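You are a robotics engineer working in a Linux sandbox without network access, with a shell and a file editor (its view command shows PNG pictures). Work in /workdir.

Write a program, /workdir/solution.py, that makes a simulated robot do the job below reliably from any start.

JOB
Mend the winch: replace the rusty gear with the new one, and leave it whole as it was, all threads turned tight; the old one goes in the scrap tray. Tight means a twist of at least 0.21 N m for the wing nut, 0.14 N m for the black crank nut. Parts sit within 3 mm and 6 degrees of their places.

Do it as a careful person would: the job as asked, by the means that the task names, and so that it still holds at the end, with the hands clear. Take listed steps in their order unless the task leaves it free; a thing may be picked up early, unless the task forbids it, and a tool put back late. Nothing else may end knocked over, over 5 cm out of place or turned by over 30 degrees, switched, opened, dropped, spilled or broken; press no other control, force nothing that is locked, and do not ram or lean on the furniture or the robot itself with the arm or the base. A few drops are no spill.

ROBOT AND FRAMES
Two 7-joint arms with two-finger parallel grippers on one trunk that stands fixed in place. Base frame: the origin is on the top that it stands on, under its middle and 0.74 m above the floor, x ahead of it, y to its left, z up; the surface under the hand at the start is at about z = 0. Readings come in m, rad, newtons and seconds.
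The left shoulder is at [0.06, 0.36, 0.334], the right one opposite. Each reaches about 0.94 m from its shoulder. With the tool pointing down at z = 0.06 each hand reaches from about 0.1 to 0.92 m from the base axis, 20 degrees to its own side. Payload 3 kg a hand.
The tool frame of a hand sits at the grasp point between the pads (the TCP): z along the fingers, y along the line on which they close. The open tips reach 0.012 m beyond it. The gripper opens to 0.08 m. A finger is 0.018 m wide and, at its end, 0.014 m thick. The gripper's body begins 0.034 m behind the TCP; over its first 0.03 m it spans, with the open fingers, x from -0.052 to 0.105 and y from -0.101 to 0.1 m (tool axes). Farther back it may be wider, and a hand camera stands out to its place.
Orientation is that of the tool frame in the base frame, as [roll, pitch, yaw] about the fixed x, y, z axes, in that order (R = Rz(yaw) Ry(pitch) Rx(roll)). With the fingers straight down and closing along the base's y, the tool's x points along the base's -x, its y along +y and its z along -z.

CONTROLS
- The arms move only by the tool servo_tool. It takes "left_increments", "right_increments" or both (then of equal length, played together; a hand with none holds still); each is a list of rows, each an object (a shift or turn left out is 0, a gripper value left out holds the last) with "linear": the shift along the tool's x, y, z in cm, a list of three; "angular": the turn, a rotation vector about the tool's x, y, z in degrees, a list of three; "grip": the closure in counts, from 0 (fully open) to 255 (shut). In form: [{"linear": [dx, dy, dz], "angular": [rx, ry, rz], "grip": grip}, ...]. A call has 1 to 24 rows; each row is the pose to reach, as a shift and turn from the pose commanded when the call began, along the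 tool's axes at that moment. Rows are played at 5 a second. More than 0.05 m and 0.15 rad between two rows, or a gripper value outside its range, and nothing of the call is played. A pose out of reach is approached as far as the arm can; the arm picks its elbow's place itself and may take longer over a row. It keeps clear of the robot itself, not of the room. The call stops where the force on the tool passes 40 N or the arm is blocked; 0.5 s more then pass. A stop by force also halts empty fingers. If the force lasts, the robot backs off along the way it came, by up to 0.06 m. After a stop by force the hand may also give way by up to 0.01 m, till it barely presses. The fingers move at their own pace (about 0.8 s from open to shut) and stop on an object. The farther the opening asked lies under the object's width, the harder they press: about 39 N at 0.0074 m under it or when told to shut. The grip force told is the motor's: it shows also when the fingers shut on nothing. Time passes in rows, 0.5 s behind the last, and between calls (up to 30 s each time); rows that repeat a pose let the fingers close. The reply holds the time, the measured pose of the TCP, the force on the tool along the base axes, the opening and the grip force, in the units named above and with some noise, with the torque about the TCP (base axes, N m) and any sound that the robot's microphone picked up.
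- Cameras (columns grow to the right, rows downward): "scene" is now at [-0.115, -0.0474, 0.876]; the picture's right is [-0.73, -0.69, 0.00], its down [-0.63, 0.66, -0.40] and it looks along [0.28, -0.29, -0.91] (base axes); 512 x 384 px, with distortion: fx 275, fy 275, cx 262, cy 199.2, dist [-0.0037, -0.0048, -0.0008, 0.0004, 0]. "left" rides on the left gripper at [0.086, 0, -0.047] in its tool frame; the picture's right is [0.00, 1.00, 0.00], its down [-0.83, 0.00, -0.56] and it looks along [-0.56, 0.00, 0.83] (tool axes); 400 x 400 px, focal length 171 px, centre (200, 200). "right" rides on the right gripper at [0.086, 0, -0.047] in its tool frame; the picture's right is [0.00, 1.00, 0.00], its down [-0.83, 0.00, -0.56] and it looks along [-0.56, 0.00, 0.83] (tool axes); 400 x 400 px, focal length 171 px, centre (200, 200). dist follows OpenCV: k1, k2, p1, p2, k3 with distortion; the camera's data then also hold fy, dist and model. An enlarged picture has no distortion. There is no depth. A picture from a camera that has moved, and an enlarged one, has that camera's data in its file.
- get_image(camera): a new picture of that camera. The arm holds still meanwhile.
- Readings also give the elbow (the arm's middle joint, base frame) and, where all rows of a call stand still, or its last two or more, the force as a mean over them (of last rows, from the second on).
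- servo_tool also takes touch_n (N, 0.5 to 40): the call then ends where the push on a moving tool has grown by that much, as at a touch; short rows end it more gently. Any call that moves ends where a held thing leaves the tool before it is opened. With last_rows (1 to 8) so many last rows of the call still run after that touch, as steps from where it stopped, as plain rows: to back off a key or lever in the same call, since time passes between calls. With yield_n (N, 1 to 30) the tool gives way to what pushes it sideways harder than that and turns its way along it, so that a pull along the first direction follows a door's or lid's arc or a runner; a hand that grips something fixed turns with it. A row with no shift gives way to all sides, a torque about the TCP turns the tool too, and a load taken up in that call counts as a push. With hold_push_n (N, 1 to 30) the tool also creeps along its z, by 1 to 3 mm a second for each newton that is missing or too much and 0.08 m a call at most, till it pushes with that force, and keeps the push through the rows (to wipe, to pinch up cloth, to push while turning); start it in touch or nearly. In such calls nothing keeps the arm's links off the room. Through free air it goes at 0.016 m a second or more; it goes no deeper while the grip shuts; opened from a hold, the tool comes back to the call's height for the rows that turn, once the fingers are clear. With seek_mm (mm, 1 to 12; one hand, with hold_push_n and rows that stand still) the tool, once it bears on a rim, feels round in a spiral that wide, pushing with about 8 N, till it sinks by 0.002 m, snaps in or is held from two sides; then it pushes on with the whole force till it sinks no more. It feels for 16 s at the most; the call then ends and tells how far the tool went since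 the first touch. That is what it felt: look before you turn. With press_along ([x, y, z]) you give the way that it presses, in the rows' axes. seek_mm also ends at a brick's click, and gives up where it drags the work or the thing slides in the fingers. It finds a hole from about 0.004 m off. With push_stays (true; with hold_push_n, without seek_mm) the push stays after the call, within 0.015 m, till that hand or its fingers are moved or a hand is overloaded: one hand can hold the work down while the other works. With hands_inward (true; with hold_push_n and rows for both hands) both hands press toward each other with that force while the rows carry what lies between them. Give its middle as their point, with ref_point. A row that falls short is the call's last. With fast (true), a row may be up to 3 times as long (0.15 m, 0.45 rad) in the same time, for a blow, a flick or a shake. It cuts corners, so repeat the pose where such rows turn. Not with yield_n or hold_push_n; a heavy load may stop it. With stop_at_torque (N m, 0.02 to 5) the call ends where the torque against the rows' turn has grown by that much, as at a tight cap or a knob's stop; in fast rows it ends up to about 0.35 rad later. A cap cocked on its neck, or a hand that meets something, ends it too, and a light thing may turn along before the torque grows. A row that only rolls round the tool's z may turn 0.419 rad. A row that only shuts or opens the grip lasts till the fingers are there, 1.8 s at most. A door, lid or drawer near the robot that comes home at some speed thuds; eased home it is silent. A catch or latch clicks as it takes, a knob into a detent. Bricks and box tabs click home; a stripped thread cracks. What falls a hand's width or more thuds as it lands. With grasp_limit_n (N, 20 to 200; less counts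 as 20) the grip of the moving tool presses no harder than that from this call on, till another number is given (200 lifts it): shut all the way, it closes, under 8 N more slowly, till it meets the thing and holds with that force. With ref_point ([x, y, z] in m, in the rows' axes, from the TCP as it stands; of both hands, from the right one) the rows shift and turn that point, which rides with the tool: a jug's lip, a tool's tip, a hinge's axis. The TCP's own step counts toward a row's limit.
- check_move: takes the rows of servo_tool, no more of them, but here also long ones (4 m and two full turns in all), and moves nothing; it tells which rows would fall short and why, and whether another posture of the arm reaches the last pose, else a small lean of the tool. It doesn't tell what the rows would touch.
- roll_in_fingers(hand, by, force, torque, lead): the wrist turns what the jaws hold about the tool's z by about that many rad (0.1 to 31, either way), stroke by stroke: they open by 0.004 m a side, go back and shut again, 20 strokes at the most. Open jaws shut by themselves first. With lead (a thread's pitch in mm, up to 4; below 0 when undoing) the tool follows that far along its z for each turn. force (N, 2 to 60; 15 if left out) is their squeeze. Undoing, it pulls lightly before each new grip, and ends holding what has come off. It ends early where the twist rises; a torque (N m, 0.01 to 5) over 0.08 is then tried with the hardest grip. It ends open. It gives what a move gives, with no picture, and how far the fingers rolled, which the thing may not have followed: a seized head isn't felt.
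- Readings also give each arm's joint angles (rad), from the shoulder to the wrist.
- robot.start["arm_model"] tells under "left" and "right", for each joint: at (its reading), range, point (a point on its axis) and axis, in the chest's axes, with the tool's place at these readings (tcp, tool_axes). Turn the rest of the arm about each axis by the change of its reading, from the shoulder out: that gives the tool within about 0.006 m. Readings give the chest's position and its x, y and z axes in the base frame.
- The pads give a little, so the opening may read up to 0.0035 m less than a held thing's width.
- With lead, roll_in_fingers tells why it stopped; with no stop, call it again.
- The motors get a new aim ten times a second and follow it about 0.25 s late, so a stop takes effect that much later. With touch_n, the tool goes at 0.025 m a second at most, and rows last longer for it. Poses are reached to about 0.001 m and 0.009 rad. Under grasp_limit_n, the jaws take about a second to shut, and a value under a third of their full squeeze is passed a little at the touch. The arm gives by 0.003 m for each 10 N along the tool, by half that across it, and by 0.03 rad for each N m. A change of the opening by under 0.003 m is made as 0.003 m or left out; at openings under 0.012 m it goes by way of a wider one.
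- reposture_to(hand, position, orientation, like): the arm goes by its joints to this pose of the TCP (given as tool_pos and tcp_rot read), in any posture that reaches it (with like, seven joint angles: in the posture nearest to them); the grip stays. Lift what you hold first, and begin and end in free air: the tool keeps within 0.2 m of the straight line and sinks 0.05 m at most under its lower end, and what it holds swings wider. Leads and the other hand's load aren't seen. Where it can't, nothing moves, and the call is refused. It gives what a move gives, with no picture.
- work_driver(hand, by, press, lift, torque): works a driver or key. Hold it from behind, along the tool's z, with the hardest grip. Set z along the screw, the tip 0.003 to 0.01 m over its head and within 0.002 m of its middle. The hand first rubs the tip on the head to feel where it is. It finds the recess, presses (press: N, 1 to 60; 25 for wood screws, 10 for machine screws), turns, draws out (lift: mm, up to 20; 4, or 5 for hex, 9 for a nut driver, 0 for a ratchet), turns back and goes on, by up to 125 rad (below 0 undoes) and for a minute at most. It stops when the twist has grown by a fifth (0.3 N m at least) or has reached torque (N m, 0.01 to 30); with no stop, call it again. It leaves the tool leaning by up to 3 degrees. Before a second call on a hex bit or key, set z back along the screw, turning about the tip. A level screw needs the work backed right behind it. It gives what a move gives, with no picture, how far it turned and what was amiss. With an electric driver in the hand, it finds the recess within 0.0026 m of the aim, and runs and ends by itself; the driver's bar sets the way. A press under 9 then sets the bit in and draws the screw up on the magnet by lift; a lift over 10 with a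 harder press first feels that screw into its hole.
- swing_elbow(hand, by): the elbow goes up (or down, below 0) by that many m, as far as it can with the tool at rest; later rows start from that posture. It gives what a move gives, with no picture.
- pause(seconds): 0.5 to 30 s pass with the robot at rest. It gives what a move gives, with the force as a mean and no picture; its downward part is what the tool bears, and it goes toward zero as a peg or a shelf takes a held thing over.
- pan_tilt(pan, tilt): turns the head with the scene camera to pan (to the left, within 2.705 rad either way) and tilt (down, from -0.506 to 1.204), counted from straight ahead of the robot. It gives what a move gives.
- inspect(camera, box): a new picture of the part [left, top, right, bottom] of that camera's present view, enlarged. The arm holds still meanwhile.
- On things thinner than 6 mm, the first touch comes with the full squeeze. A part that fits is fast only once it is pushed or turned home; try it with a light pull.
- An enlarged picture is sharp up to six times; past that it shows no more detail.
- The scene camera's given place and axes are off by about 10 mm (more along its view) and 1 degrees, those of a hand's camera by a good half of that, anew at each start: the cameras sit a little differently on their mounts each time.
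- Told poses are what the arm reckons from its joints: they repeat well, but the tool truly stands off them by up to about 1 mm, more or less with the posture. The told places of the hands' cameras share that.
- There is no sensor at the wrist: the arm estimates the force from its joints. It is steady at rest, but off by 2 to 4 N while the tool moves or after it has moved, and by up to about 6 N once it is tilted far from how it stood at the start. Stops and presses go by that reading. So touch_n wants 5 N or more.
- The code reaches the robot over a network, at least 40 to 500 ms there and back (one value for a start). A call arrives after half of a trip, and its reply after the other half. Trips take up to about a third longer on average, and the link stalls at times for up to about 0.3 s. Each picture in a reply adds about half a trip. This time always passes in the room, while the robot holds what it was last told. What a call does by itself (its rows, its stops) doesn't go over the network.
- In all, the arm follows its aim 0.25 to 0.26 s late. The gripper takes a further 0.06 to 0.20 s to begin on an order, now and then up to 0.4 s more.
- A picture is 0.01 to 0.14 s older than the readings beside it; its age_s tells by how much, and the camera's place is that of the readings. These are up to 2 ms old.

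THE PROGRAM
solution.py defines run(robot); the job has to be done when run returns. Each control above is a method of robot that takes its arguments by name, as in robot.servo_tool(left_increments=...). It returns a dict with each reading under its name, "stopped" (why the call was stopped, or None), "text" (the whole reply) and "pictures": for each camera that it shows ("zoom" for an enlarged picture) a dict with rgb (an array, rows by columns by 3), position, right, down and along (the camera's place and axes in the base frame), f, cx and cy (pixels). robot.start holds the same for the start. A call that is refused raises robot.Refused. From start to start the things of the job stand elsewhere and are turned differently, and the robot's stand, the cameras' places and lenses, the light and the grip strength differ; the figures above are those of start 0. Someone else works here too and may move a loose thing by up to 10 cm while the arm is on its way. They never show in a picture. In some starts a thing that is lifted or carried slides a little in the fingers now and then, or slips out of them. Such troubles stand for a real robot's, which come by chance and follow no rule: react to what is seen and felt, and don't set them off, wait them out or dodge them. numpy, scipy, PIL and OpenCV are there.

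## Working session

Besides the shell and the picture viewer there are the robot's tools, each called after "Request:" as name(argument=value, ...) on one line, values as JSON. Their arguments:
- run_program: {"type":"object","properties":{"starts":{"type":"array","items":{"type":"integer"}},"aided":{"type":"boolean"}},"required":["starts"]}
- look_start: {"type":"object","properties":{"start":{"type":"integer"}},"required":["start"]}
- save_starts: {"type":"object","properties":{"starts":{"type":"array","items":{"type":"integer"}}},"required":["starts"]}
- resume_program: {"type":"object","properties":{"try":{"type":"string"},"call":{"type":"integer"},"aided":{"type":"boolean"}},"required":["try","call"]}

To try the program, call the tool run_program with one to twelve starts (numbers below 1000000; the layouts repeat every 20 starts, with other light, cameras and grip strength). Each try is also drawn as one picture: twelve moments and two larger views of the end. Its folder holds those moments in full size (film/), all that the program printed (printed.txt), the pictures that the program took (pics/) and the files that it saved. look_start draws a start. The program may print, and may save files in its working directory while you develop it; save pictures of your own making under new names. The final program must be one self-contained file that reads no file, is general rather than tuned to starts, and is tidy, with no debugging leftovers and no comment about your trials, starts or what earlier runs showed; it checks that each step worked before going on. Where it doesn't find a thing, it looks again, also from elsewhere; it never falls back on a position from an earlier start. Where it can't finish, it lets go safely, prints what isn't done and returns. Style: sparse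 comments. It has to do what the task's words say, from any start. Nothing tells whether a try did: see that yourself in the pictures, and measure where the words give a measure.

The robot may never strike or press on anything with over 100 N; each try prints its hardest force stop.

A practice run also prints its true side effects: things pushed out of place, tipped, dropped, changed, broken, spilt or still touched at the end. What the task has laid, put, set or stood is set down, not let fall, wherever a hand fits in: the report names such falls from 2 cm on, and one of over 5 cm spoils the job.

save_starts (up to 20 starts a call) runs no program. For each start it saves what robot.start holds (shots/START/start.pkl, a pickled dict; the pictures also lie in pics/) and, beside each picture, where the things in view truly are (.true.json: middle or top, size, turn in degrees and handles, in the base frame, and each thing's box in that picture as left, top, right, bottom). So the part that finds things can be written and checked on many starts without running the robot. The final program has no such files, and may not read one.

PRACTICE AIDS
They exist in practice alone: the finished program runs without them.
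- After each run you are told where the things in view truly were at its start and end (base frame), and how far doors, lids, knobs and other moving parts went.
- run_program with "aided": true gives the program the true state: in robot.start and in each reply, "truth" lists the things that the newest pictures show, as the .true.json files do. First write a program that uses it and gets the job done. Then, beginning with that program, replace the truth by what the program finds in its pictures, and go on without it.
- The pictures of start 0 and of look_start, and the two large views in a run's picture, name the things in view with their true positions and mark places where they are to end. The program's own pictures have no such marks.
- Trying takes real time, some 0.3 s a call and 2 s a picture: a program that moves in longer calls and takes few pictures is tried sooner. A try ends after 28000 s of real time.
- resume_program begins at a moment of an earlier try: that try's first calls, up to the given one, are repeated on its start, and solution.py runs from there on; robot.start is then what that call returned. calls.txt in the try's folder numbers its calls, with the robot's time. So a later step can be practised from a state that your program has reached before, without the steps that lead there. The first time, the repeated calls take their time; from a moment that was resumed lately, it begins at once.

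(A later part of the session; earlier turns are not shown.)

View /tmp/m.png

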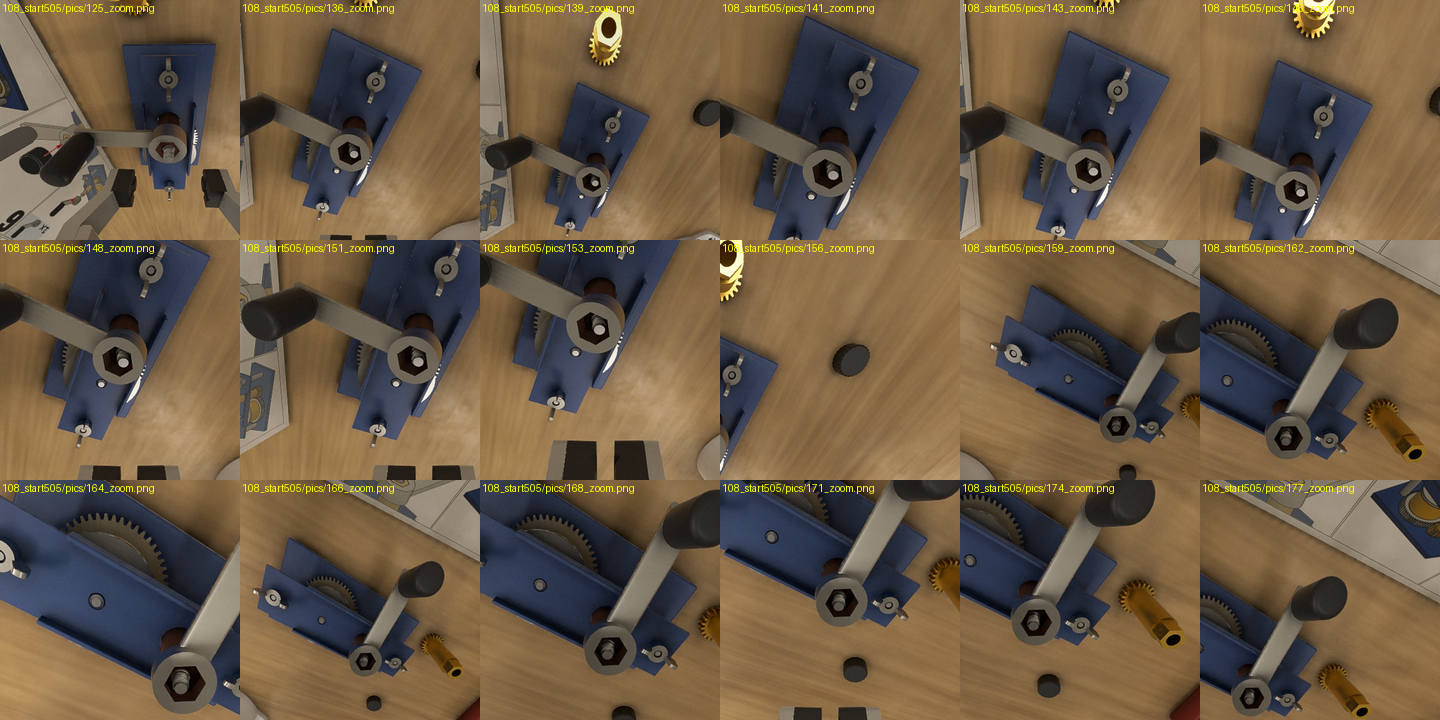

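```bash
cd /workdir && cmp solution.py dev/final_d.py && echo same && wc -l src/*.py && cat src/80_job.py
```

```text
same
   185 src/10_geometry.py
    84 src/20_shapes.py
   249 src/30_vision.py
    80 src/35_colour.py
   283 src/40_arm.py
   236 src/50_things.py
   201 src/60_eyes.py
   318 src/70_hands.py
   455 src/80_job.py
  2091 total


STROKE = PI / 2  # the wrist turns a nut this far to either side of its middle
FIRM = 0.43  # N m: tight for any of the nuts, with room for the friction of the part under it
CREEP = 0.04  # rad by which tightening the black nut turns the crank along


class Job(Hands):
    def __init__(self, robot):
        super().__init__(robot)
        self.arm = None  # the arm that works on the winch

    def plan_slide(self, places, costs):
        """The easiest arm, hold and place to slide the winch to."""
        winch, overlap, foot, options = self.winch, self.bench.overlap, self.winch.outline()[::6], []
        near, wide = self.heights(winch, margin=0), self.heights(winch, margin=0.035)
        for hold, arm in itertools.product(winch.holds(), self.arms):
            start, ends = winch.pose @ hold, places @ hold
            total = costs + winch.effort(places, hold) + 3 * (arm.strain(start) + arm.strain(ends)) + 0.02 * abs(arm.wrist(start))
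            for k in (total + 3 * overlap(wide, ends, BODY).clip(0)).argsort()[:60]:
                way = winch.sweep(places[k], hold)
                if overlap(near, way, foot).max() < 0.002 and overlap(near, way @ hold, BODY).max() < 0:
                    tight = overlap(wide, way, foot).max().clip(0) + overlap(wide, way @ hold, BODY).max().clip(0)
                    options.append((total[k] + 3 * (tight + arm.strain(way @ hold).max()), arm, hold, way))
        for _, arm, hold, way in sorted(options, key=lambda option: option[0])[:80]:
            if self.feasible(arm, arm.strain(way @ hold).max(), way[2::2] @ hold, way[0] @ hold):
                return arm, hold, way[-1]
        raise NoWay('the winch cannot be moved to where it is needed')

    def slide_winch(self, places, costs):
        winch = self.winch
        arm, hold, place = self.plan_slide(places, costs)
        hold = self.grasp(arm, winch, hold)
        arm.held = winch
        arm.follow(winch.sweep(place, hold) @ hold, 0.005, 0.03)
        self.release(arm)
        self.sight(arm, winch)
        if norm((winch.pose - place)[:2, 3]) > 0.015 or abs(heading(inverse(place) @ winch.pose)) > 0.15:
            raise Setback('the winch did not follow the hand')

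    def awkward(self, arm, places):
        """For each place: how far the winch's pins lie out of easy reach, and how deep the hand on them cuts into things."""
        pins = np.array([[-STUD, 0, 0], [STUD, 0, 0], [SPINDLE, 0, 0]])
        swept = np.concatenate([pin + 0.11 * circle(16) + 0.105 * Z for pin in pins])
        crowding = arm.crowding(pins @ places[:, :3, :3].transpose(0, 2, 1) + places[:, None, :3, 3]).max(1)
        return crowding + self.bench.overlap(self.heights(self.winch, margin=0.005), places, swept).clip(0)

    def errands(self, arm):
        return sum(0.01 * (arm.crowding(self.where(thing)[:3, 3]) > 0.01) for thing in (self.new, self.tray))

    def choose_arm(self):
        self.arm = min(self.arms, key=lambda arm: self.awkward(arm, self.winch.pose[None])[0] + self.errands(arm))

    def work_places(self, arms):
        """Places for the winch, and how badly each suits the work of one of these arms."""
        now = self.winch.pose
        places = np.array([moved(T, shift) for T in turned(now, np.linspace(-1.2, 1.2, 13)) for shift in grid(0.25, 0.0125)])
        places = places[np.min([arm.crowding(places[:, :3, 3]) for arm in arms], 0) < 0.01]
        costs = np.min([20 * self.awkward(arm, places) + self.errands(arm) for arm in arms], 0)
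        costs += 20 * self.bench.overlap(self.heights(self.winch, margin=0.025), places, self.winch.outline()[::6]).clip(0)
        return places, costs + np.linalg.norm((places - now)[:, :3, 3], axis=1)

    def make_room(self):
        """Chooses the arm for the work; a winch that stands too near the robot is slid clear of it."""
        self.choose_arm()
        if self.awkward(self.arm, self.winch.pose[None])[0] > 0.015:
            self.slide_winch(*self.work_places(self.arms))
            self.choose_arm()

    def draw_back(self, part):
        """Slides the winch away from a part that lies beside it."""

        def gap(places):
            local = np.linalg.inv(places) @ part.pose
            return np.hypot((abs(local[..., 0, 3]) - STUD).clip(0), local[..., 1, 3])

        if gap(self.winch.pose) > 0.15:
            raise NoWay('there is no way to get at the %s' % part.name)
        part.lost = True
        places, costs = self.work_places([self.arm])
        farther = gap(places) > gap(self.winch.pose) + 0.025
        self.slide_winch(places[farther], (costs + 4 * (0.15 - gap(places)).clip(0))[farther])
        part.lost = False

    def bring_out(self, part, user):
        """Parks a part for that arm, or at least makes room for a hold on it."""
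        try:
            self.park(part, [self.arm] if part in self.winch.fitted else self.arms, user)
        except NoWay:
            if part not in self.loose():
                raise
            with contextlib.suppress(NoWay):
                return self.drag(part)
            self.draw_back(part)

    def arrange(self, part, user, planner):
        """The planner's plan for a part; while it has none, the part is moved to where it suits that arm better."""
        for attempt in range(7):
            plan = planner()
            if plan:
                return plan
            self.shunned += [self.where(part)] * (attempt > 1)
            self.bring_out(part, user)
        raise Stuck('the %s cannot be taken in the way that is needed' % part.name)

    def tidy(self):
        """Parks the parts that have dropped onto other things or close to them, as far as a hand gets at them."""
        for part in sorted(self.loose(self.winch, self.tray), key=lambda part: -part.corners()[:, 2].min()):
            if part.stray and self.heights(part, margin=0.04)[self.bench.footprint(part.corners())].max() > 0:
                with contextlib.suppress(NoWay):
                    self.park(part, self.arms, self.arm)

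    def put_back(self):
        off = inverse(self.origin) @ self.winch.pose
        if norm(off[:2, 3]) > 0.025 or abs(heading(off)) > 0.3:
            misses = grid(0.01, 0.005, (X, Y, 10 * Z))
            self.slide_winch(np.array([self.origin @ level([x, y, 0], yaw) for x, y, yaw in misses]), abs(misses) @ [3, 3, 0.3])

    def calibrate(self):
        """Fits the camera's mount and the winch to close pictures from three sides."""
        arm, winch, views, poses = self.arm, self.winch, [], []
        for wrist in (-1.7, 0, 1.7):
            self.travel(arm, arm.over(winch.pose[:3, 3] + 0.15 * Z, wrist), 0.04)
            views.append(arm.look(np.r_[winch.corners(), apply(arm.at, fingertips(arm.width))], 0.02))
            self.trace(views[-1], winch)
            poses.append(fit(views[-1:], winch.shape, winch.pose, (0.01, 0.01, 0.01, 0.03, 0.03, 0.2)))
        if max(norm((T - poses[0])[:3, 3]) for T in poses) > 0.015:
            raise Setback('the winch has moved')
        T = reconcile(views, winch.shape, poses)
        arm.mount.error[:3] += T[2, 3] * arm.mount.told[2, :3]
        winch.pose = level(T[:3, 3] * [1, 1, 0], heading(T))
        for part in [self.crank] + self.wings:
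            self.trace_fitted(views[-1], part)
        self.crank.seat = winch.fitted[self.crank]

    def on_axis(self, nut, wrist, height):
        """The tool's pose on a nut that stands that high over its seat."""
        return self.arm.over(apply(self.winch.pose @ nut.seat, nut.grip + height * Z), wrist)

    def spiral(self, nut, start, end, swing, lift=0.0):
        """Poses that turn the hand about the nut's axis and follow its thread."""
        wrists = np.linspace(start, end, 1 + min(23, math.ceil(abs(end - start) / swing)))
        return [self.on_axis(nut, wrist, nut.height(wrist - start) + lift) for wrist in wrists]

    def note(self, nut, angle, wrist):
        nut.undone += angle
        seat = inverse(self.winch.pose) @ self.on_axis(nut, wrist, nut.height()) @ inverse(hand(nut.grip, 0))
        self.winch.take(nut, seat)

    def turn_nut(self, nut, start, end, swing=0.32, **options):
        """Turns a nut with the fingers as they are; gives the wrist's angle reached, and whether the twist stopped it."""
        arm = self.arm
        lead = math.copysign(nut.play * (arm.width > nut.width + 0.005), end - start)
        stopped = arm.play(self.spiral(nut, arm.wrist(arm.goal), end + lead, swing), **options)
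        reached = np.clip(arm.wrist(arm.goal) - lead, min(start, end), max(start, end))
        self.note(nut, reached - start, reached)
        if stopped and 'torque' not in stopped and not (lead and 'left the tool' in stopped):
            raise Setback('the hand was stopped on the %s' % nut.name)
        return reached, bool(stopped)

    def regrip(self, nut, start, end):
        """Lets the nut go, turns back and takes it again for driving."""
        arm, height = self.arm, nut.height()
        if abs(arm.joints[2]) > 1:
            arm.jaws(nut.opening)
            arm.straighten()
        rows = [(wrist, 0) for wrist in np.linspace(arm.wrist(arm.goal), start, 3)]
        rows += [(wrist, nut.hop) for wrist in np.linspace(start, end, 9)]
        rows += [(end, share * nut.hop) for share in (0.6, 0.3, 0, 0)]
        poses = [self.on_axis(nut, wrist, height + above) for wrist, above in rows]
        stopped = arm.play(poses, {2: nut.opening, len(rows) - 1: nut.driving})
        if stopped or (arm.at - arm.goal)[2, 3] > 0.002 and arm.force[2] > 4 or not (nut.driving or arm.grips(nut.width)):
            raise Setback('the fingers missed the %s' % nut.name)

    def comes_off(self):
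        """Tells by a light pull whether the nut in the fingers is free."""
        arm = self.arm
        start, z = arm.goal, arm.at[2, 3]
        for height in (0.003, 0.005):
            arm.play([moved(start, (z - start[2, 3] + height) * Z)] * 2)
            if arm.at[2, 3] - z < height - 0.002 or arm.force[2] < -7:
                arm.play([start])
                return False
        return True

    def grasp_nut(self, nut, wrist):
        """Takes a nut on its thread with the wrist as near to that angle as it goes; gives the angle."""
        arm, holds = self.arm, nut.holds()
        angles = [arm.wrist(self.where(nut) @ hold) for hold in holds]
        self.grasp(arm, nut, holds[np.argmin([abs(angle - wrist) + 10 * (abs(angle) > 2.4) for angle in angles])])
        return arm.wrist(arm.at)

    def unscrew(self, nut):
        """Runs a nut up its thread, and keeps hold of it for the last turn."""
        arm = self.arm
        wrist = self.grasp_nut(nut, -STROKE)
        for _ in range(30):
            if nut.undone > 0.9 * THREAD and arm.grips(nut.width) and self.comes_off():
                nut.in_hand = inverse(hand(nut.grip, 0))
                return self.lift(arm, nut)
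            if wrist > STROKE - 0.1 and nut.driving and nut.undone + PI > 0.9 * THREAD:
                arm.jaws(nut.opening + 0.005)
                wrist = self.grasp_nut(nut, -STROKE)
            elif wrist > STROKE - 0.1:
                self.regrip(nut, wrist, wrist - PI)
                wrist -= PI
            wrist = self.turn_nut(nut, wrist, STROKE, stop_at_torque=0.7)[0]
        raise Stuck('the %s does not come off' % nut.name)

    def take_off(self, part):
        if isinstance(part, Nut) and part in self.winch.fitted:
            self.unscrew(part)
        for arm in self.arms:
            if arm.held:
                self.park(arm.held, [arm], self.arm)
        if part in self.winch.fitted:
            self.park(part, [self.arm], self.arm)
        self.tidy()

    def in_tray(self, part):
        return part in self.loose() and (abs(apply(inverse(self.tray.pose), part.corners()))[:, :2] < [0.078, 0.063]).all()

    def tray_plan(self, arms, freedom):
        shifts, freedom = grid(0.03, 0.015) * [1.5, 1, 1], max(freedom, self.old.fallen())
        stance = self.old.stances(freedom)[0]
        places = np.array([self.tray.pose @ level(shift + 0.004 * Z, yaw) @ stance
                           for shift in shifts for yaw in np.arange(12) * PI / 6])
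        return self.choose(self.old, places, np.repeat(np.linalg.norm(shifts, axis=1), 12), arms, freedom)

    def scrap(self):
        """Takes the rusty gear to the tray, by way of the bench if one hand can't do it."""
        old, tray = self.old, self.tray
        if self.in_tray(old):
            return
        plan = self.arrange(old, min(self.arms, key=lambda arm: arm.crowding(tray.pose[:3, 3])),
                            lambda: self.tray_plan([self.arm], 0) or old in self.loose() and self.tray_plan(self.arms, 1))
        arm, place = plan[0], inverse(tray.pose) @ self.take_up(old, plan)
        self.travel(arm, moved(tray.pose @ place, 0.05 * Z) @ inverse(old.in_hand))
        self.trace(arm.look(tray.corners(), 0.025), tray)
        self.set_down(arm, tray.pose @ place)
        if not self.in_tray(old):
            raise Setback('the rusty gear is not in the tray')

    def seat_plan(self, part, seats):
        places = np.array([self.winch.pose @ seat for seat in seats])
        plan = not part.fallen() and self.choose(part, places, np.zeros(len(places)), [self.arm], seats=True)
        return plan if plan and plan[0] is self.arm else None

    def fetch(self, part, seats):
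        """Picks a part up; gives the one of these seats that suits the wrist best."""
        plan = self.arrange(part, self.arm, lambda: self.seat_plan(part, seats))
        return inverse(self.winch.pose) @ self.take_up(part, plan)

    def vantage(self, wanted):
        """A pose beside the wanted one, from which the camera sees the winch past the held plate."""
        arm, winch, plate = self.arm, self.winch, self.plate
        poses = np.array([moved(wanted, shift) for shift in grid(0.16, 0.02, [winch.pose[:3, 1]])])
        poses[:, 2, 3] += (self.bench.overlap(self.heights(), poses, self.load(plate, plate.in_hand, arm.width)) + 0.018).clip(0)
        eye, points = (inverse(plate.in_hand) @ arm.mount.true())[:3, 3], apply(winch.pose, winch.outline()[::6])
        hidden = [plate.shape.hides(apply(inverse(T @ plate.in_hand), points), eye).mean() for T in poses]
        costs = hidden + 6 * arm.strain(poses) + 2 * np.linalg.norm((poses - wanted)[:, :3, 3], axis=1)
        return next((T for T in poses[costs.argsort()] if self.feasible(arm, arm.strain(T), [T], T)), wanted)

    def align(self, part, seat, height):
        """Brings the held part that high over its seat, after a look at both."""
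        arm, winch = self.arm, self.winch

        def over(above):
            return winch.pose @ moved(seat, (height + above) * Z) @ inverse(part.in_hand)

        self.travel(arm, self.vantage(over(0.022)) if part is self.plate else over(0.022))
        view = arm.look(winch.corners(), 0.025)
        self.trace(view, winch)
        if part is self.crank:
            self.trace_fitted(view, self.new)
        self.go(arm, over(0.022))
        if self.trace_held(arm):
            arm.move(over(0.022))
        if max(arm.lower(over(0.01)), arm.lower(over(0))) > 0.003:
            self.start_over(part, 'met something over the winch')

    def start_over(self, part, reason):
        """Takes the held part back to the bench, to be gripped afresh."""
        self.lift(self.arm, part)
        self.park(part, [self.arm], self.arm)
        raise Setback('the %s %s' % (part.name, reason))

    def push_home(self, part, place, likely):
        """Lowers the held part onto its place. Where it catches, it is rubbed round lightly, then tried at less likely turns."""
        arm = self.arm
        sizes = np.r_[np.linspace(0.001, 0.003, 21), 0.002, 0, 0]
        shifts = sizes[:, None] * [turn(0.75 * k * Z)[0] for k in range(24)]
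        for angle in sorted(part.tries, key=lambda angle: abs(angle - likely)):
            home = place @ level(0 * Z, angle) @ inverse(part.in_hand)
            arm.follow([moved(home, (arm.goal - home)[2, 3] * Z)])
            for rubbed in (False, True):
                if arm.lower(moved(home, -0.004 * Z)) < 0.009:
                    if angle:
                        arm.follow([moved(place @ inverse(part.in_hand), (arm.at - home)[2, 3] * Z)], swing=0.03)
                    return
                if not rubbed:
                    arm.play([moved(arm.goal, shift) for shift in shifts], hold_push_n=4)
                    arm.goal = moved(arm.goal, (arm.at - arm.goal)[2, 3] * Z)
                arm.rise(arm.at[2, 3] + 0.002)
        self.start_over(part, 'does not go home')

    def is_home(self, part):
        return part in self.winch.fitted and (self.winch.fitted[part] - part.seat)[2, 3] < 0.003

    def put_on(self, part):
        arm, winch = self.arm, self.winch
        seat = level(part.seat[:3, 3], heading(self.crank.seat) + CREEP if part in (self.crank, self.new) else 0)
        if self.is_home(part) and abs(wrap(heading(winch.fitted[part]) - heading(seat), part.period)) < 0.08:
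            return
        seat = self.fetch(part, turned(seat, np.arange(0, 6, part.period)))
        self.align(part, seat, PIN_TOP + 0.002 - seat[2, 3])
        hexagon_off = wrap(heading(winch.fitted[self.new]) - heading(seat), self.new.period) if part is self.crank else 0
        self.push_home(part, winch.pose @ seat, hexagon_off)
        self.release(arm)
        winch.take(part, seat)
        self.sight(arm, part)
        if not self.is_home(part):
            raise Setback('the %s is not home' % part.name)
        if part is self.crank and abs(heading(inverse(seat) @ winch.fitted[part])) > 0.04:
            self.turn_home(part, seat)

    def turn_home(self, part, seat):
        """Turns a fitted part on its pin until it points the right way."""
        arm = self.arm
        hold = self.grasp(arm, part, min(part.holds(), key=lambda hold: arm.miss(self.where(part) @ hold)))
        arm.follow([self.winch.pose @ seat @ hold], swing=0.03)
        self.release(arm)
        self.winch.take(part, seat)
        self.sight(arm, part)

    def start_thread(self, nut):
        """Sets a nut on its thread and gives it the first half turn."""
        arm = self.arm
        nut.undone = THREAD
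        self.fetch(nut, turned(nut.seat, np.arange(0, 6, nut.period or PI / 6)))
        hold = hand(nut.grip, hand_yaw(inverse(nut.in_hand)))
        self.align(nut, inverse(self.winch.pose) @ self.on_axis(nut, STROKE, 0) @ inverse(hold), nut.height() + 0.004)
        skew = inverse(nut.in_hand @ hold)
        lift = arm.lower(self.on_axis(nut, STROKE, 0) @ skew, 5) - nut.height() - 0.001
        arm.play([T @ skew for T in self.spiral(nut, STROKE, -STROKE, 0.14, lift)])
        if self.comes_off():
            self.start_over(nut, 'did not catch the thread')
        arm.held = None
        self.note(nut, -2 * STROKE, -STROKE)

    def engage(self, nut):
        """Closes the fingers for driving."""
        arm = self.arm
        if abs(arm.width - max(nut.driving, nut.width)) > 0.004:
            arm.jaws(nut.driving)
        if not (nut.driving or arm.grips(nut.width)):
            raise Setback('the fingers missed the %s' % nut.name)

    def twist(self, nut):
        """How hard the fingers twist the nut: the change of the wrist's reading as they let go."""
        arm = self.arm
        arm.rest()
        loaded = arm.twist
        arm.jaws(nut.opening + 0.007)
        arm.rest()
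        return loaded - arm.twist

    def screw_on(self, nut):
        """Runs a nut down its thread, and tightens it in small steps until it is firm, or tight and turning no farther."""
        arm = self.arm
        if nut in self.winch.fitted and nut.undone > THREAD - STROKE:
            self.unscrew(nut)
        if nut in self.winch.fitted:
            wrist = self.grasp_nut(nut, STROKE)
        else:
            self.start_thread(nut)
            wrist = -STROKE
        twists, stopped, limit = [0.0], False, min(nut.undone, 0) - PI
        while twists[-1] < FIRM and sum(twist > nut.tight + 0.05 for twist in twists) < 12:
            if nut.undone < limit:
                raise Setback('the %s does not get tight' % nut.name)
            if wrist < 0.1 - STROKE:
                self.regrip(nut, wrist, wrist + PI)
                wrist += PI
            self.engage(nut)
            if nut.undone > 0.5 and twists[-1] < 0.1 and not stopped:
                wrist, stopped = self.turn_nut(nut, wrist, max(wrist - nut.undone + 0.3, -STROKE), stop_at_torque=0.45)
            else:
                step = 0.05 if stopped or max(twists[-3:]) > 0.15 else 0.12
                wrist, stopped = self.turn_nut(nut, wrist, wrist - step, 0.06)
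                twists.append(self.twist(nut))
        arm.rise(arm.goal[2, 3] + 0.03)
        if nut.undone > THREAD / 3:
            self.unscrew(nut)
            self.start_over(nut, 'jammed on its thread')
        print('The %s is tight: %.2f N m.' % (nut.name, max(twists)))

    def steps(self):
        """What is to be done, in order: the words for it, the method and its arguments."""
        steps = [('find the things', self.survey), ('make room', self.make_room), ('measure the winch', self.calibrate)]
        steps += [('take the %s off' % part.name, self.take_off, part) for part in self.stack[::-1]]
        steps += [('scrap the rusty gear', self.scrap)]
        steps += [('fit the %s' % part.name, self.screw_on if isinstance(part, Nut) else self.put_on, part)
                  for part in [self.new] + self.stack]
        return steps + [('put the winch back', self.put_back), ('clear the hands', self.make_way)]

    def recover(self):
        """Gets the hands clear, and finds what was lost."""
        for arm in self.arms:
            arm.goal = arm.at
            if arm.held is self.winch or not arm.held and arm.at[2, 3] < OVER:
                arm.let_go(0.006)
                arm.retreat(OVER + 0.02)
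            elif arm.held:
                self.lift(arm, arm.held)
            arm.unfold()
        for thing in self.loose():
            if thing.lost:
                self.find(thing)

    def do(self, step, *parts):
        for attempt in range(12):
            try:
                if attempt:
                    self.recover()
                return step(*parts)
            except (Setback, self.robot.Refused) as trouble:
                print('Trying again:', trouble)
        raise Stuck('too many setbacks')

    def give_up(self):
        """Puts down what the hands hold, and takes them away."""
        for arm in self.arms:
            if arm.held not in (None, self.winch):
                    self.lift(arm, arm.held)
                    self.park(arm.held, [arm], arm)
                if arm.held:
                    arm.lower(moved(arm.goal, -arm.goal[2, 3] * Z))
                arm.let_go(GAP)
                arm.rise(HIGH)


def run(robot):
    job = Job(robot)
    steps = job.steps()
    for k, (_, *step) in enumerate(steps):
        try:
            job.do(*step)
        except Exception as trouble:  # whatever it is, the hands let go safely
            job.give_up()
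            print('Stopped: %s. Not done: %s.' % (trouble, ', '.join(words for words, *_ in steps[k:])))
            return
    print('The winch is mended.')
```

```bash
cd /workdir && cat runs/108_start497/printed.txt | tail -20; sed -n 440,500p runs/108_start497/calls.txt | cut -c1-200
```

```text
Trying again: the cover plate slipped out of the fingers
The wing nut is tight: 0.44 N m.
The wing nut is tight: 0.50 N m.
The black nut is tight: 0.73 N m.
The winch is mended.
440 922.3 s servo_tool
441 925.7 s servo_tool
442 929.7 s servo_tool
443 933.0 s servo_tool
444 937.0 s servo_tool
445 940.4 s servo_tool
446 944.4 s servo_tool
447 947.8 s servo_tool
448 951.8 s servo_tool
449 955.5 s servo_tool
450 959.5 s servo_tool
451 964.1 s servo_tool
452 968.1 s servo_tool
453 973.1 s servo_tool
454 977.0 s servo_tool
455 981.0 s servo_tool
456 982.4 s servo_tool
457 983.7 s pause
458 984.8 s servo_tool
459 986.1 s pause
460 987.1 s servo_tool
461 989.2 s servo_tool
462 990.4 s pause
463 992.5 s servo_tool
464 993.8 s pause
465 997.8 s servo_tool
466 1000.8 s servo_tool
467 1002.1 s pause
468 1003.3 s servo_tool
469 1004.5 s pause
470 1005.7 s servo_tool
471 1007.4 s servo_tool
472 1008.7 s pause
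473 1009.7 s servo_tool
474 1011.0 s pause
475 1012.1 s servo_tool
476 1013.3 s servo_tool
477 1014.6 s pause
478 1015.8 s servo_tool
479 1017.1 s pause
480 1018.2 s servo_tool
481 1020.3 s servo_tool
482 1021.6 s pause
483 1022.8 s servo_tool
484 1024.0 s pause
485 1025.0 s servo_tool
486 1026.0 s servo_tool
487 1027.8 s servo_tool
488 1029.6 s servo_tool
489 1031.3 s servo_tool
490 1033.1 s servo_tool
491 1034.4 s pause
492 1034.7 s inspect
493 1036.0 s servo_tool
494 1040.2 s servo_tool
495 1041.5 s pause
496 1041.7 s inspect
497 1043.0 s servo_tool
498 1045.2 s servo_tool
499 1046.6 s servo_tool
500 1048.3 s servo_tool
```

```bash
cd /workdir && cat src/10_geometry.py src/40_arm.py
```

```text
"""Mends the winch: takes it apart, swaps the gear and puts it together again.

Things are found by fitting edge models to the hand cameras' pictures. Poses are 4 x 4 matrices in the base frame.
"""
import contextlib
import functools
import itertools
import math

import cv2
import numpy as np
from scipy.optimize import least_squares
from scipy.spatial.transform import Rotation

PI = math.pi
X, Y, Z = np.eye(3)


def wrap(a, period=2 * PI):
    return (a + period / 2) % period - period / 2


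def norm(v):
    return float(np.linalg.norm(v))


def unit(v):
    return v / (np.linalg.norm(v, axis=-1, keepdims=True) + 1e-12)


def turn(vector):
    return Rotation.from_rotvec(vector).as_matrix()


def turn_vector(R):
    return Rotation.from_matrix(R).as_rotvec()


def pose(p=(0, 0, 0), R=None):
    T = np.eye(4)
    T[:3, 3] = p
    if R is not None:
        T[:3, :3] = R
    return T


def level(p, yaw=0.0):
    return pose(p, turn(yaw * Z))


def inverse(T):
    return pose(-T[:3, :3].T @ T[:3, 3], T[:3, :3].T)


def apply(T, points):
    return np.asarray(points, float) @ T[:3, :3].T + T[:3, 3]


def moved(T, shift):
    return pose(T[:3, 3] + shift, T[:3, :3])


def heading(T):
    return math.atan2(T[1, 0] - T[0, 1], T[0, 0] + T[1, 1])


def lean(T):
    return math.acos(np.clip(T[2, 2], -1, 1))


def mismatch(a, b):
    """How far two poses are apart, in m."""
    off = inverse(a) @ b
    return max(norm(off[:3, 3]), 0.08 * norm(turn_vector(off[:3, :3])))


def centre(points):
    return (points.min(0) + points.max(0)) / 2


def circle(count):
    a = (np.arange(count) + 0.5) * 2 * PI / count
    return np.c_[np.cos(a), np.sin(a), np.zeros(count)]


class Shape:
    """Edge samples, round walls and convex solids of a rigid thing, in metres."""

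    def __init__(self, spacing=0.002, roughness=0.00025):
        self.spacing, self.roughness = spacing, roughness
        self.edges = np.zeros((0, 4, 3))  # point, tangent, normals of the two faces
        self.blunt = np.zeros(0, bool)  # such edges show only in the outline
        self.walls, self.solids = [], []

    def edge(self, points, tangent, first, second):
        block = np.stack(np.broadcast_arrays(points, tangent, first, second), 1)
        self.edges = np.concatenate([self.edges, block])
        self.blunt = np.r_[self.blunt, np.zeros(len(block), bool)]
        return self

    def rounded(self):
        self.blunt[:] = True
        return self

    def line(self, a, b, first, second):
        count = max(1, int(norm(b - a) / self.spacing + 0.3))
        steps = (np.arange(count)[:, None] + 0.5) / count
        return self.edge(a + steps * (b - a), unit(b - a), first, second)

    def ring(self, x, y, radius, z, face=Z, outer=False):
        out = circle(max(12, int(2 * PI * radius / self.spacing)))
        return self.edge([x, y, z] + radius * out, np.cross(Z, out), face, out if outer else face)

    def outline(self, corners, z, face=Z):
        corners = np.c_[corners, np.full(len(corners), z)]
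        for a, b in zip(corners, np.roll(corners, -1, 0)):
            self.line(a, b, face, face)
        return self

    def prism(self, corners, low, high, edges='top foot sides'):
        corners = np.c_[corners, np.zeros(len(corners))]
        nexts = np.roll(corners, -1, 0)
        outs = unit(np.cross(nexts - corners, Z))
        for a, b, out, before in zip(corners, nexts, outs, np.roll(outs, 1, 0)):
            if 'top' in edges:
                self.line(a + high * Z, b + high * Z, Z, out)
            if 'foot' in edges:
                self.line(a + low * Z, b + low * Z, -Z, out)
            if 'sides' in edges:
                self.line(a + low * Z, a + high * Z, before, out)
        planes = np.r_[np.c_[outs, -(outs * corners).sum(1)], [[0, 0, 1, -high], [0, 0, -1, low]]]
        self.solids.append((planes, np.r_[corners + low * Z, corners + high * Z]))
        return self

    def box(self, x0, x1, y0, y1, low, high, edges='top foot sides'):
        return self.prism(np.array([[x0, y0], [x1, y0], [x1, y1], [x0, y1]]), low, high, edges)

    def cylinder(self, x, y, radius, low, high, edges='top foot sides'):
        if 'top' in edges:
            self.ring(x, y, radius, high, Z, True)
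        if 'foot' in edges:
            self.ring(x, y, radius, low, -Z, True)
        if 'sides' in edges:
            self.walls.append((np.array([x, y, low]), np.array([x, y, high]), radius))
        return self.prism([x, y] + radius * circle(16)[:, :2], low, high, '')

    def add(self, other, T=np.eye(4)):
        edges = other.edges @ T[:3, :3].T
        edges[:, 0] += T[:3, 3]
        self.edges, self.blunt = np.concatenate([self.edges, edges]), np.r_[self.blunt, other.blunt]
        self.walls += [(apply(T, a), apply(T, b), radius) for a, b, radius in other.walls]
        self.solids += [(planes @ inverse(T), apply(T, hull)) for planes, hull in other.solids]
        return self

    def corners(self):
        return np.concatenate([hull for _, hull in self.solids])

    def hides(self, points, eye):
        hidden = np.zeros(len(points), bool)
        for planes, _ in self.solids:
            start = points @ planes[:, :3].T + planes[:, 3] + 0.0003
            slope = planes[:, :3] @ eye + planes[:, 3] + 0.0003 - start
            cross = -start / np.where(abs(slope) < 1e-12, 1e-12, slope)
            enter = np.where(slope < 0, cross, 0).max(1).clip(0)
            leave = np.where(slope >= 0, cross, 1).min(1).clip(None, 1)
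            hidden |= enter < leave
        return hidden

    def seen_from(self, eye):
        """Points and tangents of the edges and outlines that are visible from eye."""
        sight = unit(eye - self.edges[:, 0])
        facing = np.einsum('ni,nki->nk', sight, self.edges[:, 2:]) > 0.03
        found = [self.edges[facing.any(1) & ~(self.blunt & facing.all(1)), :2]]
        for a, b, radius in self.walls:
            axis = unit(b - a)
            across = eye - a - axis * (axis @ (eye - a))
            if norm(across) > 2 * radius:
                c = radius / norm(across)
                count = max(1, int(norm(b - a) / self.spacing + 0.3))
                middle = a + (np.arange(count)[:, None] + 0.5) / count * (b - a) + radius * c * unit(across)
                side = radius * math.sqrt(1 - c * c) * np.cross(axis, unit(across))
                found += [np.stack(np.broadcast_arrays(middle + s * side, axis), 1) for s in (-1, 1)]
        found = np.concatenate(found)
        found = found[~self.hides(found[:, 0], eye)]
        return found[:, 0], found[:, 1]


FLIP = pose(R=np.diag([-1.0, 1.0, -1.0]))
HIGH = 0.33  # the fingers pass over everything on the bench
WRIST = 2.0  # how far the wrist is turned from its middle, rad
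# The hand's hull in the tool's axes: its bar, the pieces before and behind that, and the camera; then the wrist.
STRIPS = ((np.linspace(-0.022, 0.022, 5), 0.1, -0.031), ((-0.033, 0.033), 0.1, -0.075), ((-0.03, 0.03), 0.09, -0.098),
          ((-0.053, -0.038), 0.04, -0.042), ((0.05,), 0.025, -0.065), ((0.07, 0.088, 0.106), 0.025, -0.048))
BODY = np.array([[x, y, z] for xs, half, z in STRIPS for x in xs for y in np.linspace(-half, half, round(half / 0.00625) + 1)]
                + [p for z in np.arange(0.065, 0.29, 0.022) for p in np.clip(z / 2, 0.055, 0.075) * circle(16) - z * Z])


class Setback(Exception):
    """A step went wrong in a way that a new look and try may mend."""


class Stuck(Exception):
    """The job can't go on."""


class NoWay(Stuck):
    """No move was found for what is wanted."""


def hand(p, yaw):
    return level(p, yaw) @ FLIP


def leaning(yaw, tilt, shallow):
    """The hand leaning on the origin, its tips as low as if it stood upright; if shallow, they reach less far past it."""
    sine = math.sin(tilt)
    shift = [-0.012 * sine * abs(sine) * shallow, 0, 0.012 * (1 - math.cos(tilt)) - 0.009 * abs(sine)]
    return hand(0 * Z, yaw) @ pose(shift, turn(tilt * Y))


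def hand_yaw(T):
    return np.arctan2(-T[..., 1, 0] - T[..., 0, 1], T[..., 1, 1] - T[..., 0, 0])


def fingertips(width):
    return np.array([[x, side * (width / 2 + y), z] for x in (-0.009, 0.009) for side in (-1, 1)
                     for y, z in ((0, 0.012), (0.014, 0.012), (0.025, -0.018))])


def caution(shift, z):
    """The least number of rows for a shift that ends at that height: among the things the hand goes slowly."""
    return max(norm(shift[:2]) / 0.015 * (z < 0.13), -shift[2] / 0.008 * (z < 0.22))


class Arm:
    def __init__(self, robot, side):
        self.robot, self.side = robot, side
        self.sign = 1 if side == 'right' else -1
        self.shoulder = np.array(robot.start['arm_model'][side]['point'][0]) * [1, 1, 0]
        self.read(robot.start)
        self.goal = self.at
        picture = robot.start['pictures'][side]
        self.mount = Mount(inverse(self.at) @ camera_pose(picture))
        self.lens = picture['f'], picture['cx']
        self.home = self.station(0.34, -0.15)
        self.held, self.held_width = None, 0.0  # the part in the fingers
        self.bumps, self.hampered = 0, False

    def read(self, reply):
        def get(name):
            return np.array(reply['%s_%s' % (self.side, name)], float)

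        self.at = pose(get('tool_pos'), Rotation.from_euler('xyz', get('tcp_rot')).as_matrix())
        self.force, self.twist = get('ft_force'), get('wrist_torque')[2]
        self.width, self.joints = float(get('width')), get('joint angles')
        return reply

    def radius(self, p):
        return np.linalg.norm((p - self.shoulder)[..., :2], axis=-1)

    def bearing(self, p):
        return np.arctan2(p[..., 1] - self.shoulder[1], p[..., 0] - self.shoulder[0])

    def inward(self, T):
        return self.sign * self.bearing(T[:3, 3])

    def around(self, radius, bearing, z):
        return self.shoulder + [radius * math.cos(bearing), radius * math.sin(bearing), z]

    def middle(self, p):
        """The yaw at which the wrist is in the middle of its range."""
        return self.bearing(p) + self.sign * PI / 4

    def wrist(self, T):
        return wrap(hand_yaw(T) - self.middle(T[..., :3, 3]))

    def over(self, p, wrist=0.0):
        return hand(p, self.middle(p) + wrist)

    def station(self, radius, inward):
        return self.over(self.around(radius, self.sign * inward, HIGH))

    def crowding(self, p):
        """How far (m) places lie outside the zone in which this hand works with ease."""
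        other = np.linalg.norm((p - self.shoulder * [1, -1, 0])[..., :2], axis=-1)
        gaps = 0.31 - self.radius(p), self.radius(p) - 0.74, 0.265 - other, 0.2 - np.linalg.norm(p[..., :2], axis=-1)
        return np.maximum(gaps, 0).sum(0)

    def strain(self, T):
        """How hard poses are for the arm. A leaning hand bends the wrist, and rolls it if it leans aside."""
        p, way = T[..., :3, 3], T[..., :3, 2]
        out = unit((p - self.shoulder) * [1, 1, 0])
        bend = 1.85 * (self.radius(p) - 0.33) + 3 * (p[..., 2] - 0.03) - 1.6 * (way * out).sum(-1)
        aside = np.cross(out, way)[..., 2]
        wrist = abs(self.wrist(T) + 0.7 * np.arctan2(aside, np.maximum(bend, 0.2)))
        rim = (T[..., :2, :] @ np.array([[0, 0.1, -0.04, 1], [0, -0.1, -0.04, 1], [0.1, 0, -0.05, 1]]).T).swapaxes(-1, -2)
        column = np.linalg.norm(np.stack([rim[..., 0], abs(rim[..., 1])], -1) - abs(self.shoulder[:2]), axis=-1).min(-1)
        excess = np.maximum([0.2 * (wrist - WRIST), 0.15 * (0.6 * abs(aside) - bend - 0.2), 3 * (0.115 - column)], 0)
        return self.crowding(p - 0.2 * way) + excess.sum(0)

    def rows(self, poses, widths=None):
        rows, last = [], np.zeros(3)
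        for k, T in enumerate(poses):
            step = inverse(self.goal) @ T
            vector = turn_vector(step[:3, :3])
            if norm(last) > 2 and vector @ last < 0:
                vector = vector - 2 * PI * unit(vector)
            last = vector
            rows.append({'linear': (step[:3, 3] * 100).tolist(), 'angular': np.degrees(vector).tolist()})
            if widths and widths.get(k) is not None:
                rows[-1]['grip'] = int(round(np.clip(255 * (1 - widths[k] / 0.08), 0, 255)))
        return {self.side + '_increments': rows}

    def reaches(self, poses):
        return 'fall short' not in self.robot.check_move(**self.rows(poses))['text']

    def play(self, poses, widths=None, **options):
        """One call of up to 24 poses; widths maps a row to the opening asked there. Tells why it stopped."""
        start = self.goal
        stopped = self.read(self.robot.servo_tool(**self.rows(poses, widths), **options))['stopped']
        self.goal = self.at if stopped else poses[-1]
        if stopped and "row's line" in stopped:
            way = unit(poses[-1][:3, 3] - start[:3, 3])
            self.goal = moved(poses[-1], way * (way @ (self.at[:3, 3] - poses[-1][:3, 3])))
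        if self.held and self.width < 0.4 * self.held_width:
            part, self.held = self.held, None
            part.pose, part.lost = self.at @ part.in_hand, True
            raise Setback('the %s slipped out of the fingers' % part.name)
        return stopped

    def line(self, start, end, count=40):
        """Poses on a straight way that keeps off the shoulder and never winds the wrist past its stops."""
        a, b = start[:3, 3], end[:3, 3]
        wrists = [self.wrist(T) for T in (start, end)]
        leans = [turn_vector(hand(0 * Z, hand_yaw(T))[:3, :3].T @ T[:3, :3]) for T in (start, end)]
        length, poses = norm((b - a)[:2]), []
        for t in np.linspace(0, 1, count + 1):
            p = a + t * (b - a)
            nearest = min(self.radius(a) + t * length / 2, self.radius(b) + (1 - t) * length / 2, 0.32)
            p = self.around(max(self.radius(p), nearest), self.bearing(p), p[2])
            wrist, tilt = (first + t * (last - first) for first, last in (wrists, leans))
            poses.append(self.over(p, wrist) @ pose(R=turn(tilt)))
        return np.array(poses)

    def follow(self, poses, step=0.03, swing=0.13, width=None, **options):
        """Plays a way, cut into rows of that length; tells why it stopped."""
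        poses = [self.goal] + list(poses)
        moves = [(b[:3, 3] - a[:3, 3], turn_vector(b[:3, :3] @ a[:3, :3].T)) for a, b in zip(poses, poses[1:])]
        cost = np.cumsum([0] + [max(norm(shift) / step, norm(vector) / swing, caution(shift, T[2, 3]), 1e-6)
                                for (shift, vector), T in zip(moves, poses[1:])])
        count, rows = math.ceil(cost[-1]), []
        for place in np.interp(np.arange(1, count + 1) / count * cost[-1], cost, range(len(cost))):
            k = min(int(place), len(moves) - 1)
            shift, vector = ((place - k) * part for part in moves[k])
            rows.append(pose(poses[k][:3, 3] + shift, turn(vector) @ poses[k][:3, :3]))
        for k in range(0, count, 24):
            stopped = self.play(rows[k:k + 24], {0: width}, **options)
            if stopped:
                return stopped
        return None

    def miss(self, target):
        return mismatch(target, self.at)

    def resting(self):
        return self.miss(self.home) < 0.02

    def run_through(self, poses, within=0.003, **options):
        """A way through free air that has to arrive; else the hand goes back."""
        start = self.goal
        if self.follow(poses, **options):
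            self.bumps += 1
            raise (Setback if self.bumps < 5 else Stuck)('the %s arm met something on its way' % self.side)
        for _ in range(2):
            if within < self.miss(poses[-1]) < 0.03:
                self.goal = self.at
                self.follow(poses[-1:])
        if self.miss(poses[-1]) > 0.003:
            self.goal = self.at
        if self.miss(poses[-1]) > within:
            self.follow([start, *poses[:np.argmin([self.miss(T) for T in poses])]][::-1])
            self.goal, self.hampered = self.at, True
            raise Setback('the %s arm fell short' % self.side)

    def move(self, target, within=0.003, **options):
        self.run_through(self.line(self.goal, target), within, **options)

    def rise(self, z):
        if self.goal[2, 3] < z - 0.01:
            self.straighten()
        if self.goal[2, 3] < z - 0.001:
            self.run_through([moved(self.goal, (z - self.goal[2, 3]) * Z)], 0.01)

    def retreat(self, z):
        """Goes up as far toward that height as the arm can, and from there upright to where it moves freely."""
        self.straighten()
        self.follow([moved(self.goal, (z - self.goal[2, 3]) * Z)])
        self.goal, p = self.at, self.at[:3, 3]
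        self.move(self.over(self.around(np.clip(self.radius(p), 0.28, 0.76), self.bearing(p), z), self.wrist(self.at)), 0.01)

    def lower(self, target, force=6):
        """Goes slowly down until the push grows by force; tells how far over the target it ended."""
        self.goal = moved(self.goal, (self.at - self.goal)[2, 3] * Z)
        if not self.follow([moved(target, max((self.goal - target)[2, 3] - 0.003, 0) * Z), target], 0.0035, touch_n=force):
            self.goal = moved(target, (self.at - target)[:3, 3] * [1, 1, 0])  # a slow descent shows the aim's drift
        return (self.at - target)[2, 3]

    def pull(self, height, force):
        """Goes slowly up; tells whether nothing held the hand back."""
        target = moved(self.goal, height * Z)
        return not self.follow([target], 0.005, touch_n=force) and self.force[2] > -force

    def jaws(self, width):
        self.play([self.goal], {0: width})

    def grips(self, width):
        """Tells whether the shut fingers have something of up to that width between them."""
        self.held_width = self.width
        return 0.001 < self.width < width + 0.0035

    def let_go(self, gap):
        part, self.held = self.held, None
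        if part:
            part.pose = self.at @ part.in_hand
        self.jaws(self.width + gap)

    def rest(self):
        self.read(self.robot.pause(seconds=0.5))

    def swing(self, by):
        self.read(self.robot.swing_elbow(hand=self.side, by=by))

    def straighten(self):
        """Brings an elbow that has drifted sideways back up; a shoulder at its stop is eased off it first."""
        if abs(math.sin(self.joints[1]) * math.sin(self.joints[2])) > 0.18 and not self.twisted():
            if abs(self.joints[0]) > 2.8:
                self.follow([moved(self.goal, 0.004 * unit((self.goal[:3, 3] - self.shoulder) * [1, 1, 0]))])
            self.swing(0.2)

    def twisted(self):
        """Tells whether the shoulder has wound half round, which swings the elbow wide on the way outward."""
        return abs(self.joints[2]) > 1.7

    def unfold(self):
        """Goes by the joints to an easy posture high up, if the elbow has swung so far aside that it hampers the arm."""
        hampered, self.hampered = self.hampered, False
        if hampered and abs(math.sin(self.joints[1]) * math.sin(self.joints[2])) > 0.4:
            self.follow([moved(self.goal, (HIGH - self.goal[2, 3]) * Z)])
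            T = self.station(0.4, np.clip(self.inward(self.at), 0, 0.9))
            angles = Rotation.from_matrix(T[:3, :3]).as_euler('xyz').tolist()
            easy = [self.inward(T), -0.5, 0, 2.5, 0, 1.1, -PI / 4]
            self.read(self.robot.reposture_to(hand=self.side, position=T[:3, 3].tolist(), orientation=angles, like=easy))
            self.goal = self.at

    def look(self, points=None, margin=0.01):
        """A picture from the hand, enlarged round the points."""
        self.rest()
        if points is None:
            return View(self.robot.get_image(camera=self.side)['pictures'][self.side], self.mount, self.width, self.at[:3, 3])
        f, half = self.lens
        c = apply(inverse(self.at @ self.mount.true()), points)
        depth = np.maximum(c[:, 2:], 0.03)
        uv, pad = f * c[:, :2] / depth + half, f * margin / depth
        low, high = (uv - pad).min(0).clip(0, 2 * half), (uv + pad).max(0).clip(0, 2 * half)
        size = int(np.clip((high - low).max(), half / 3, 2 * half))
        corner = ((low + high - size) / 2).clip(0, 2 * half - size).astype(int)
        reply = self.robot.inspect(camera=self.side, box=corner.tolist() + (corner + size).tolist())
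        return View(reply['pictures']['zoom'], self.mount, self.width, self.at[:3, 3])
```

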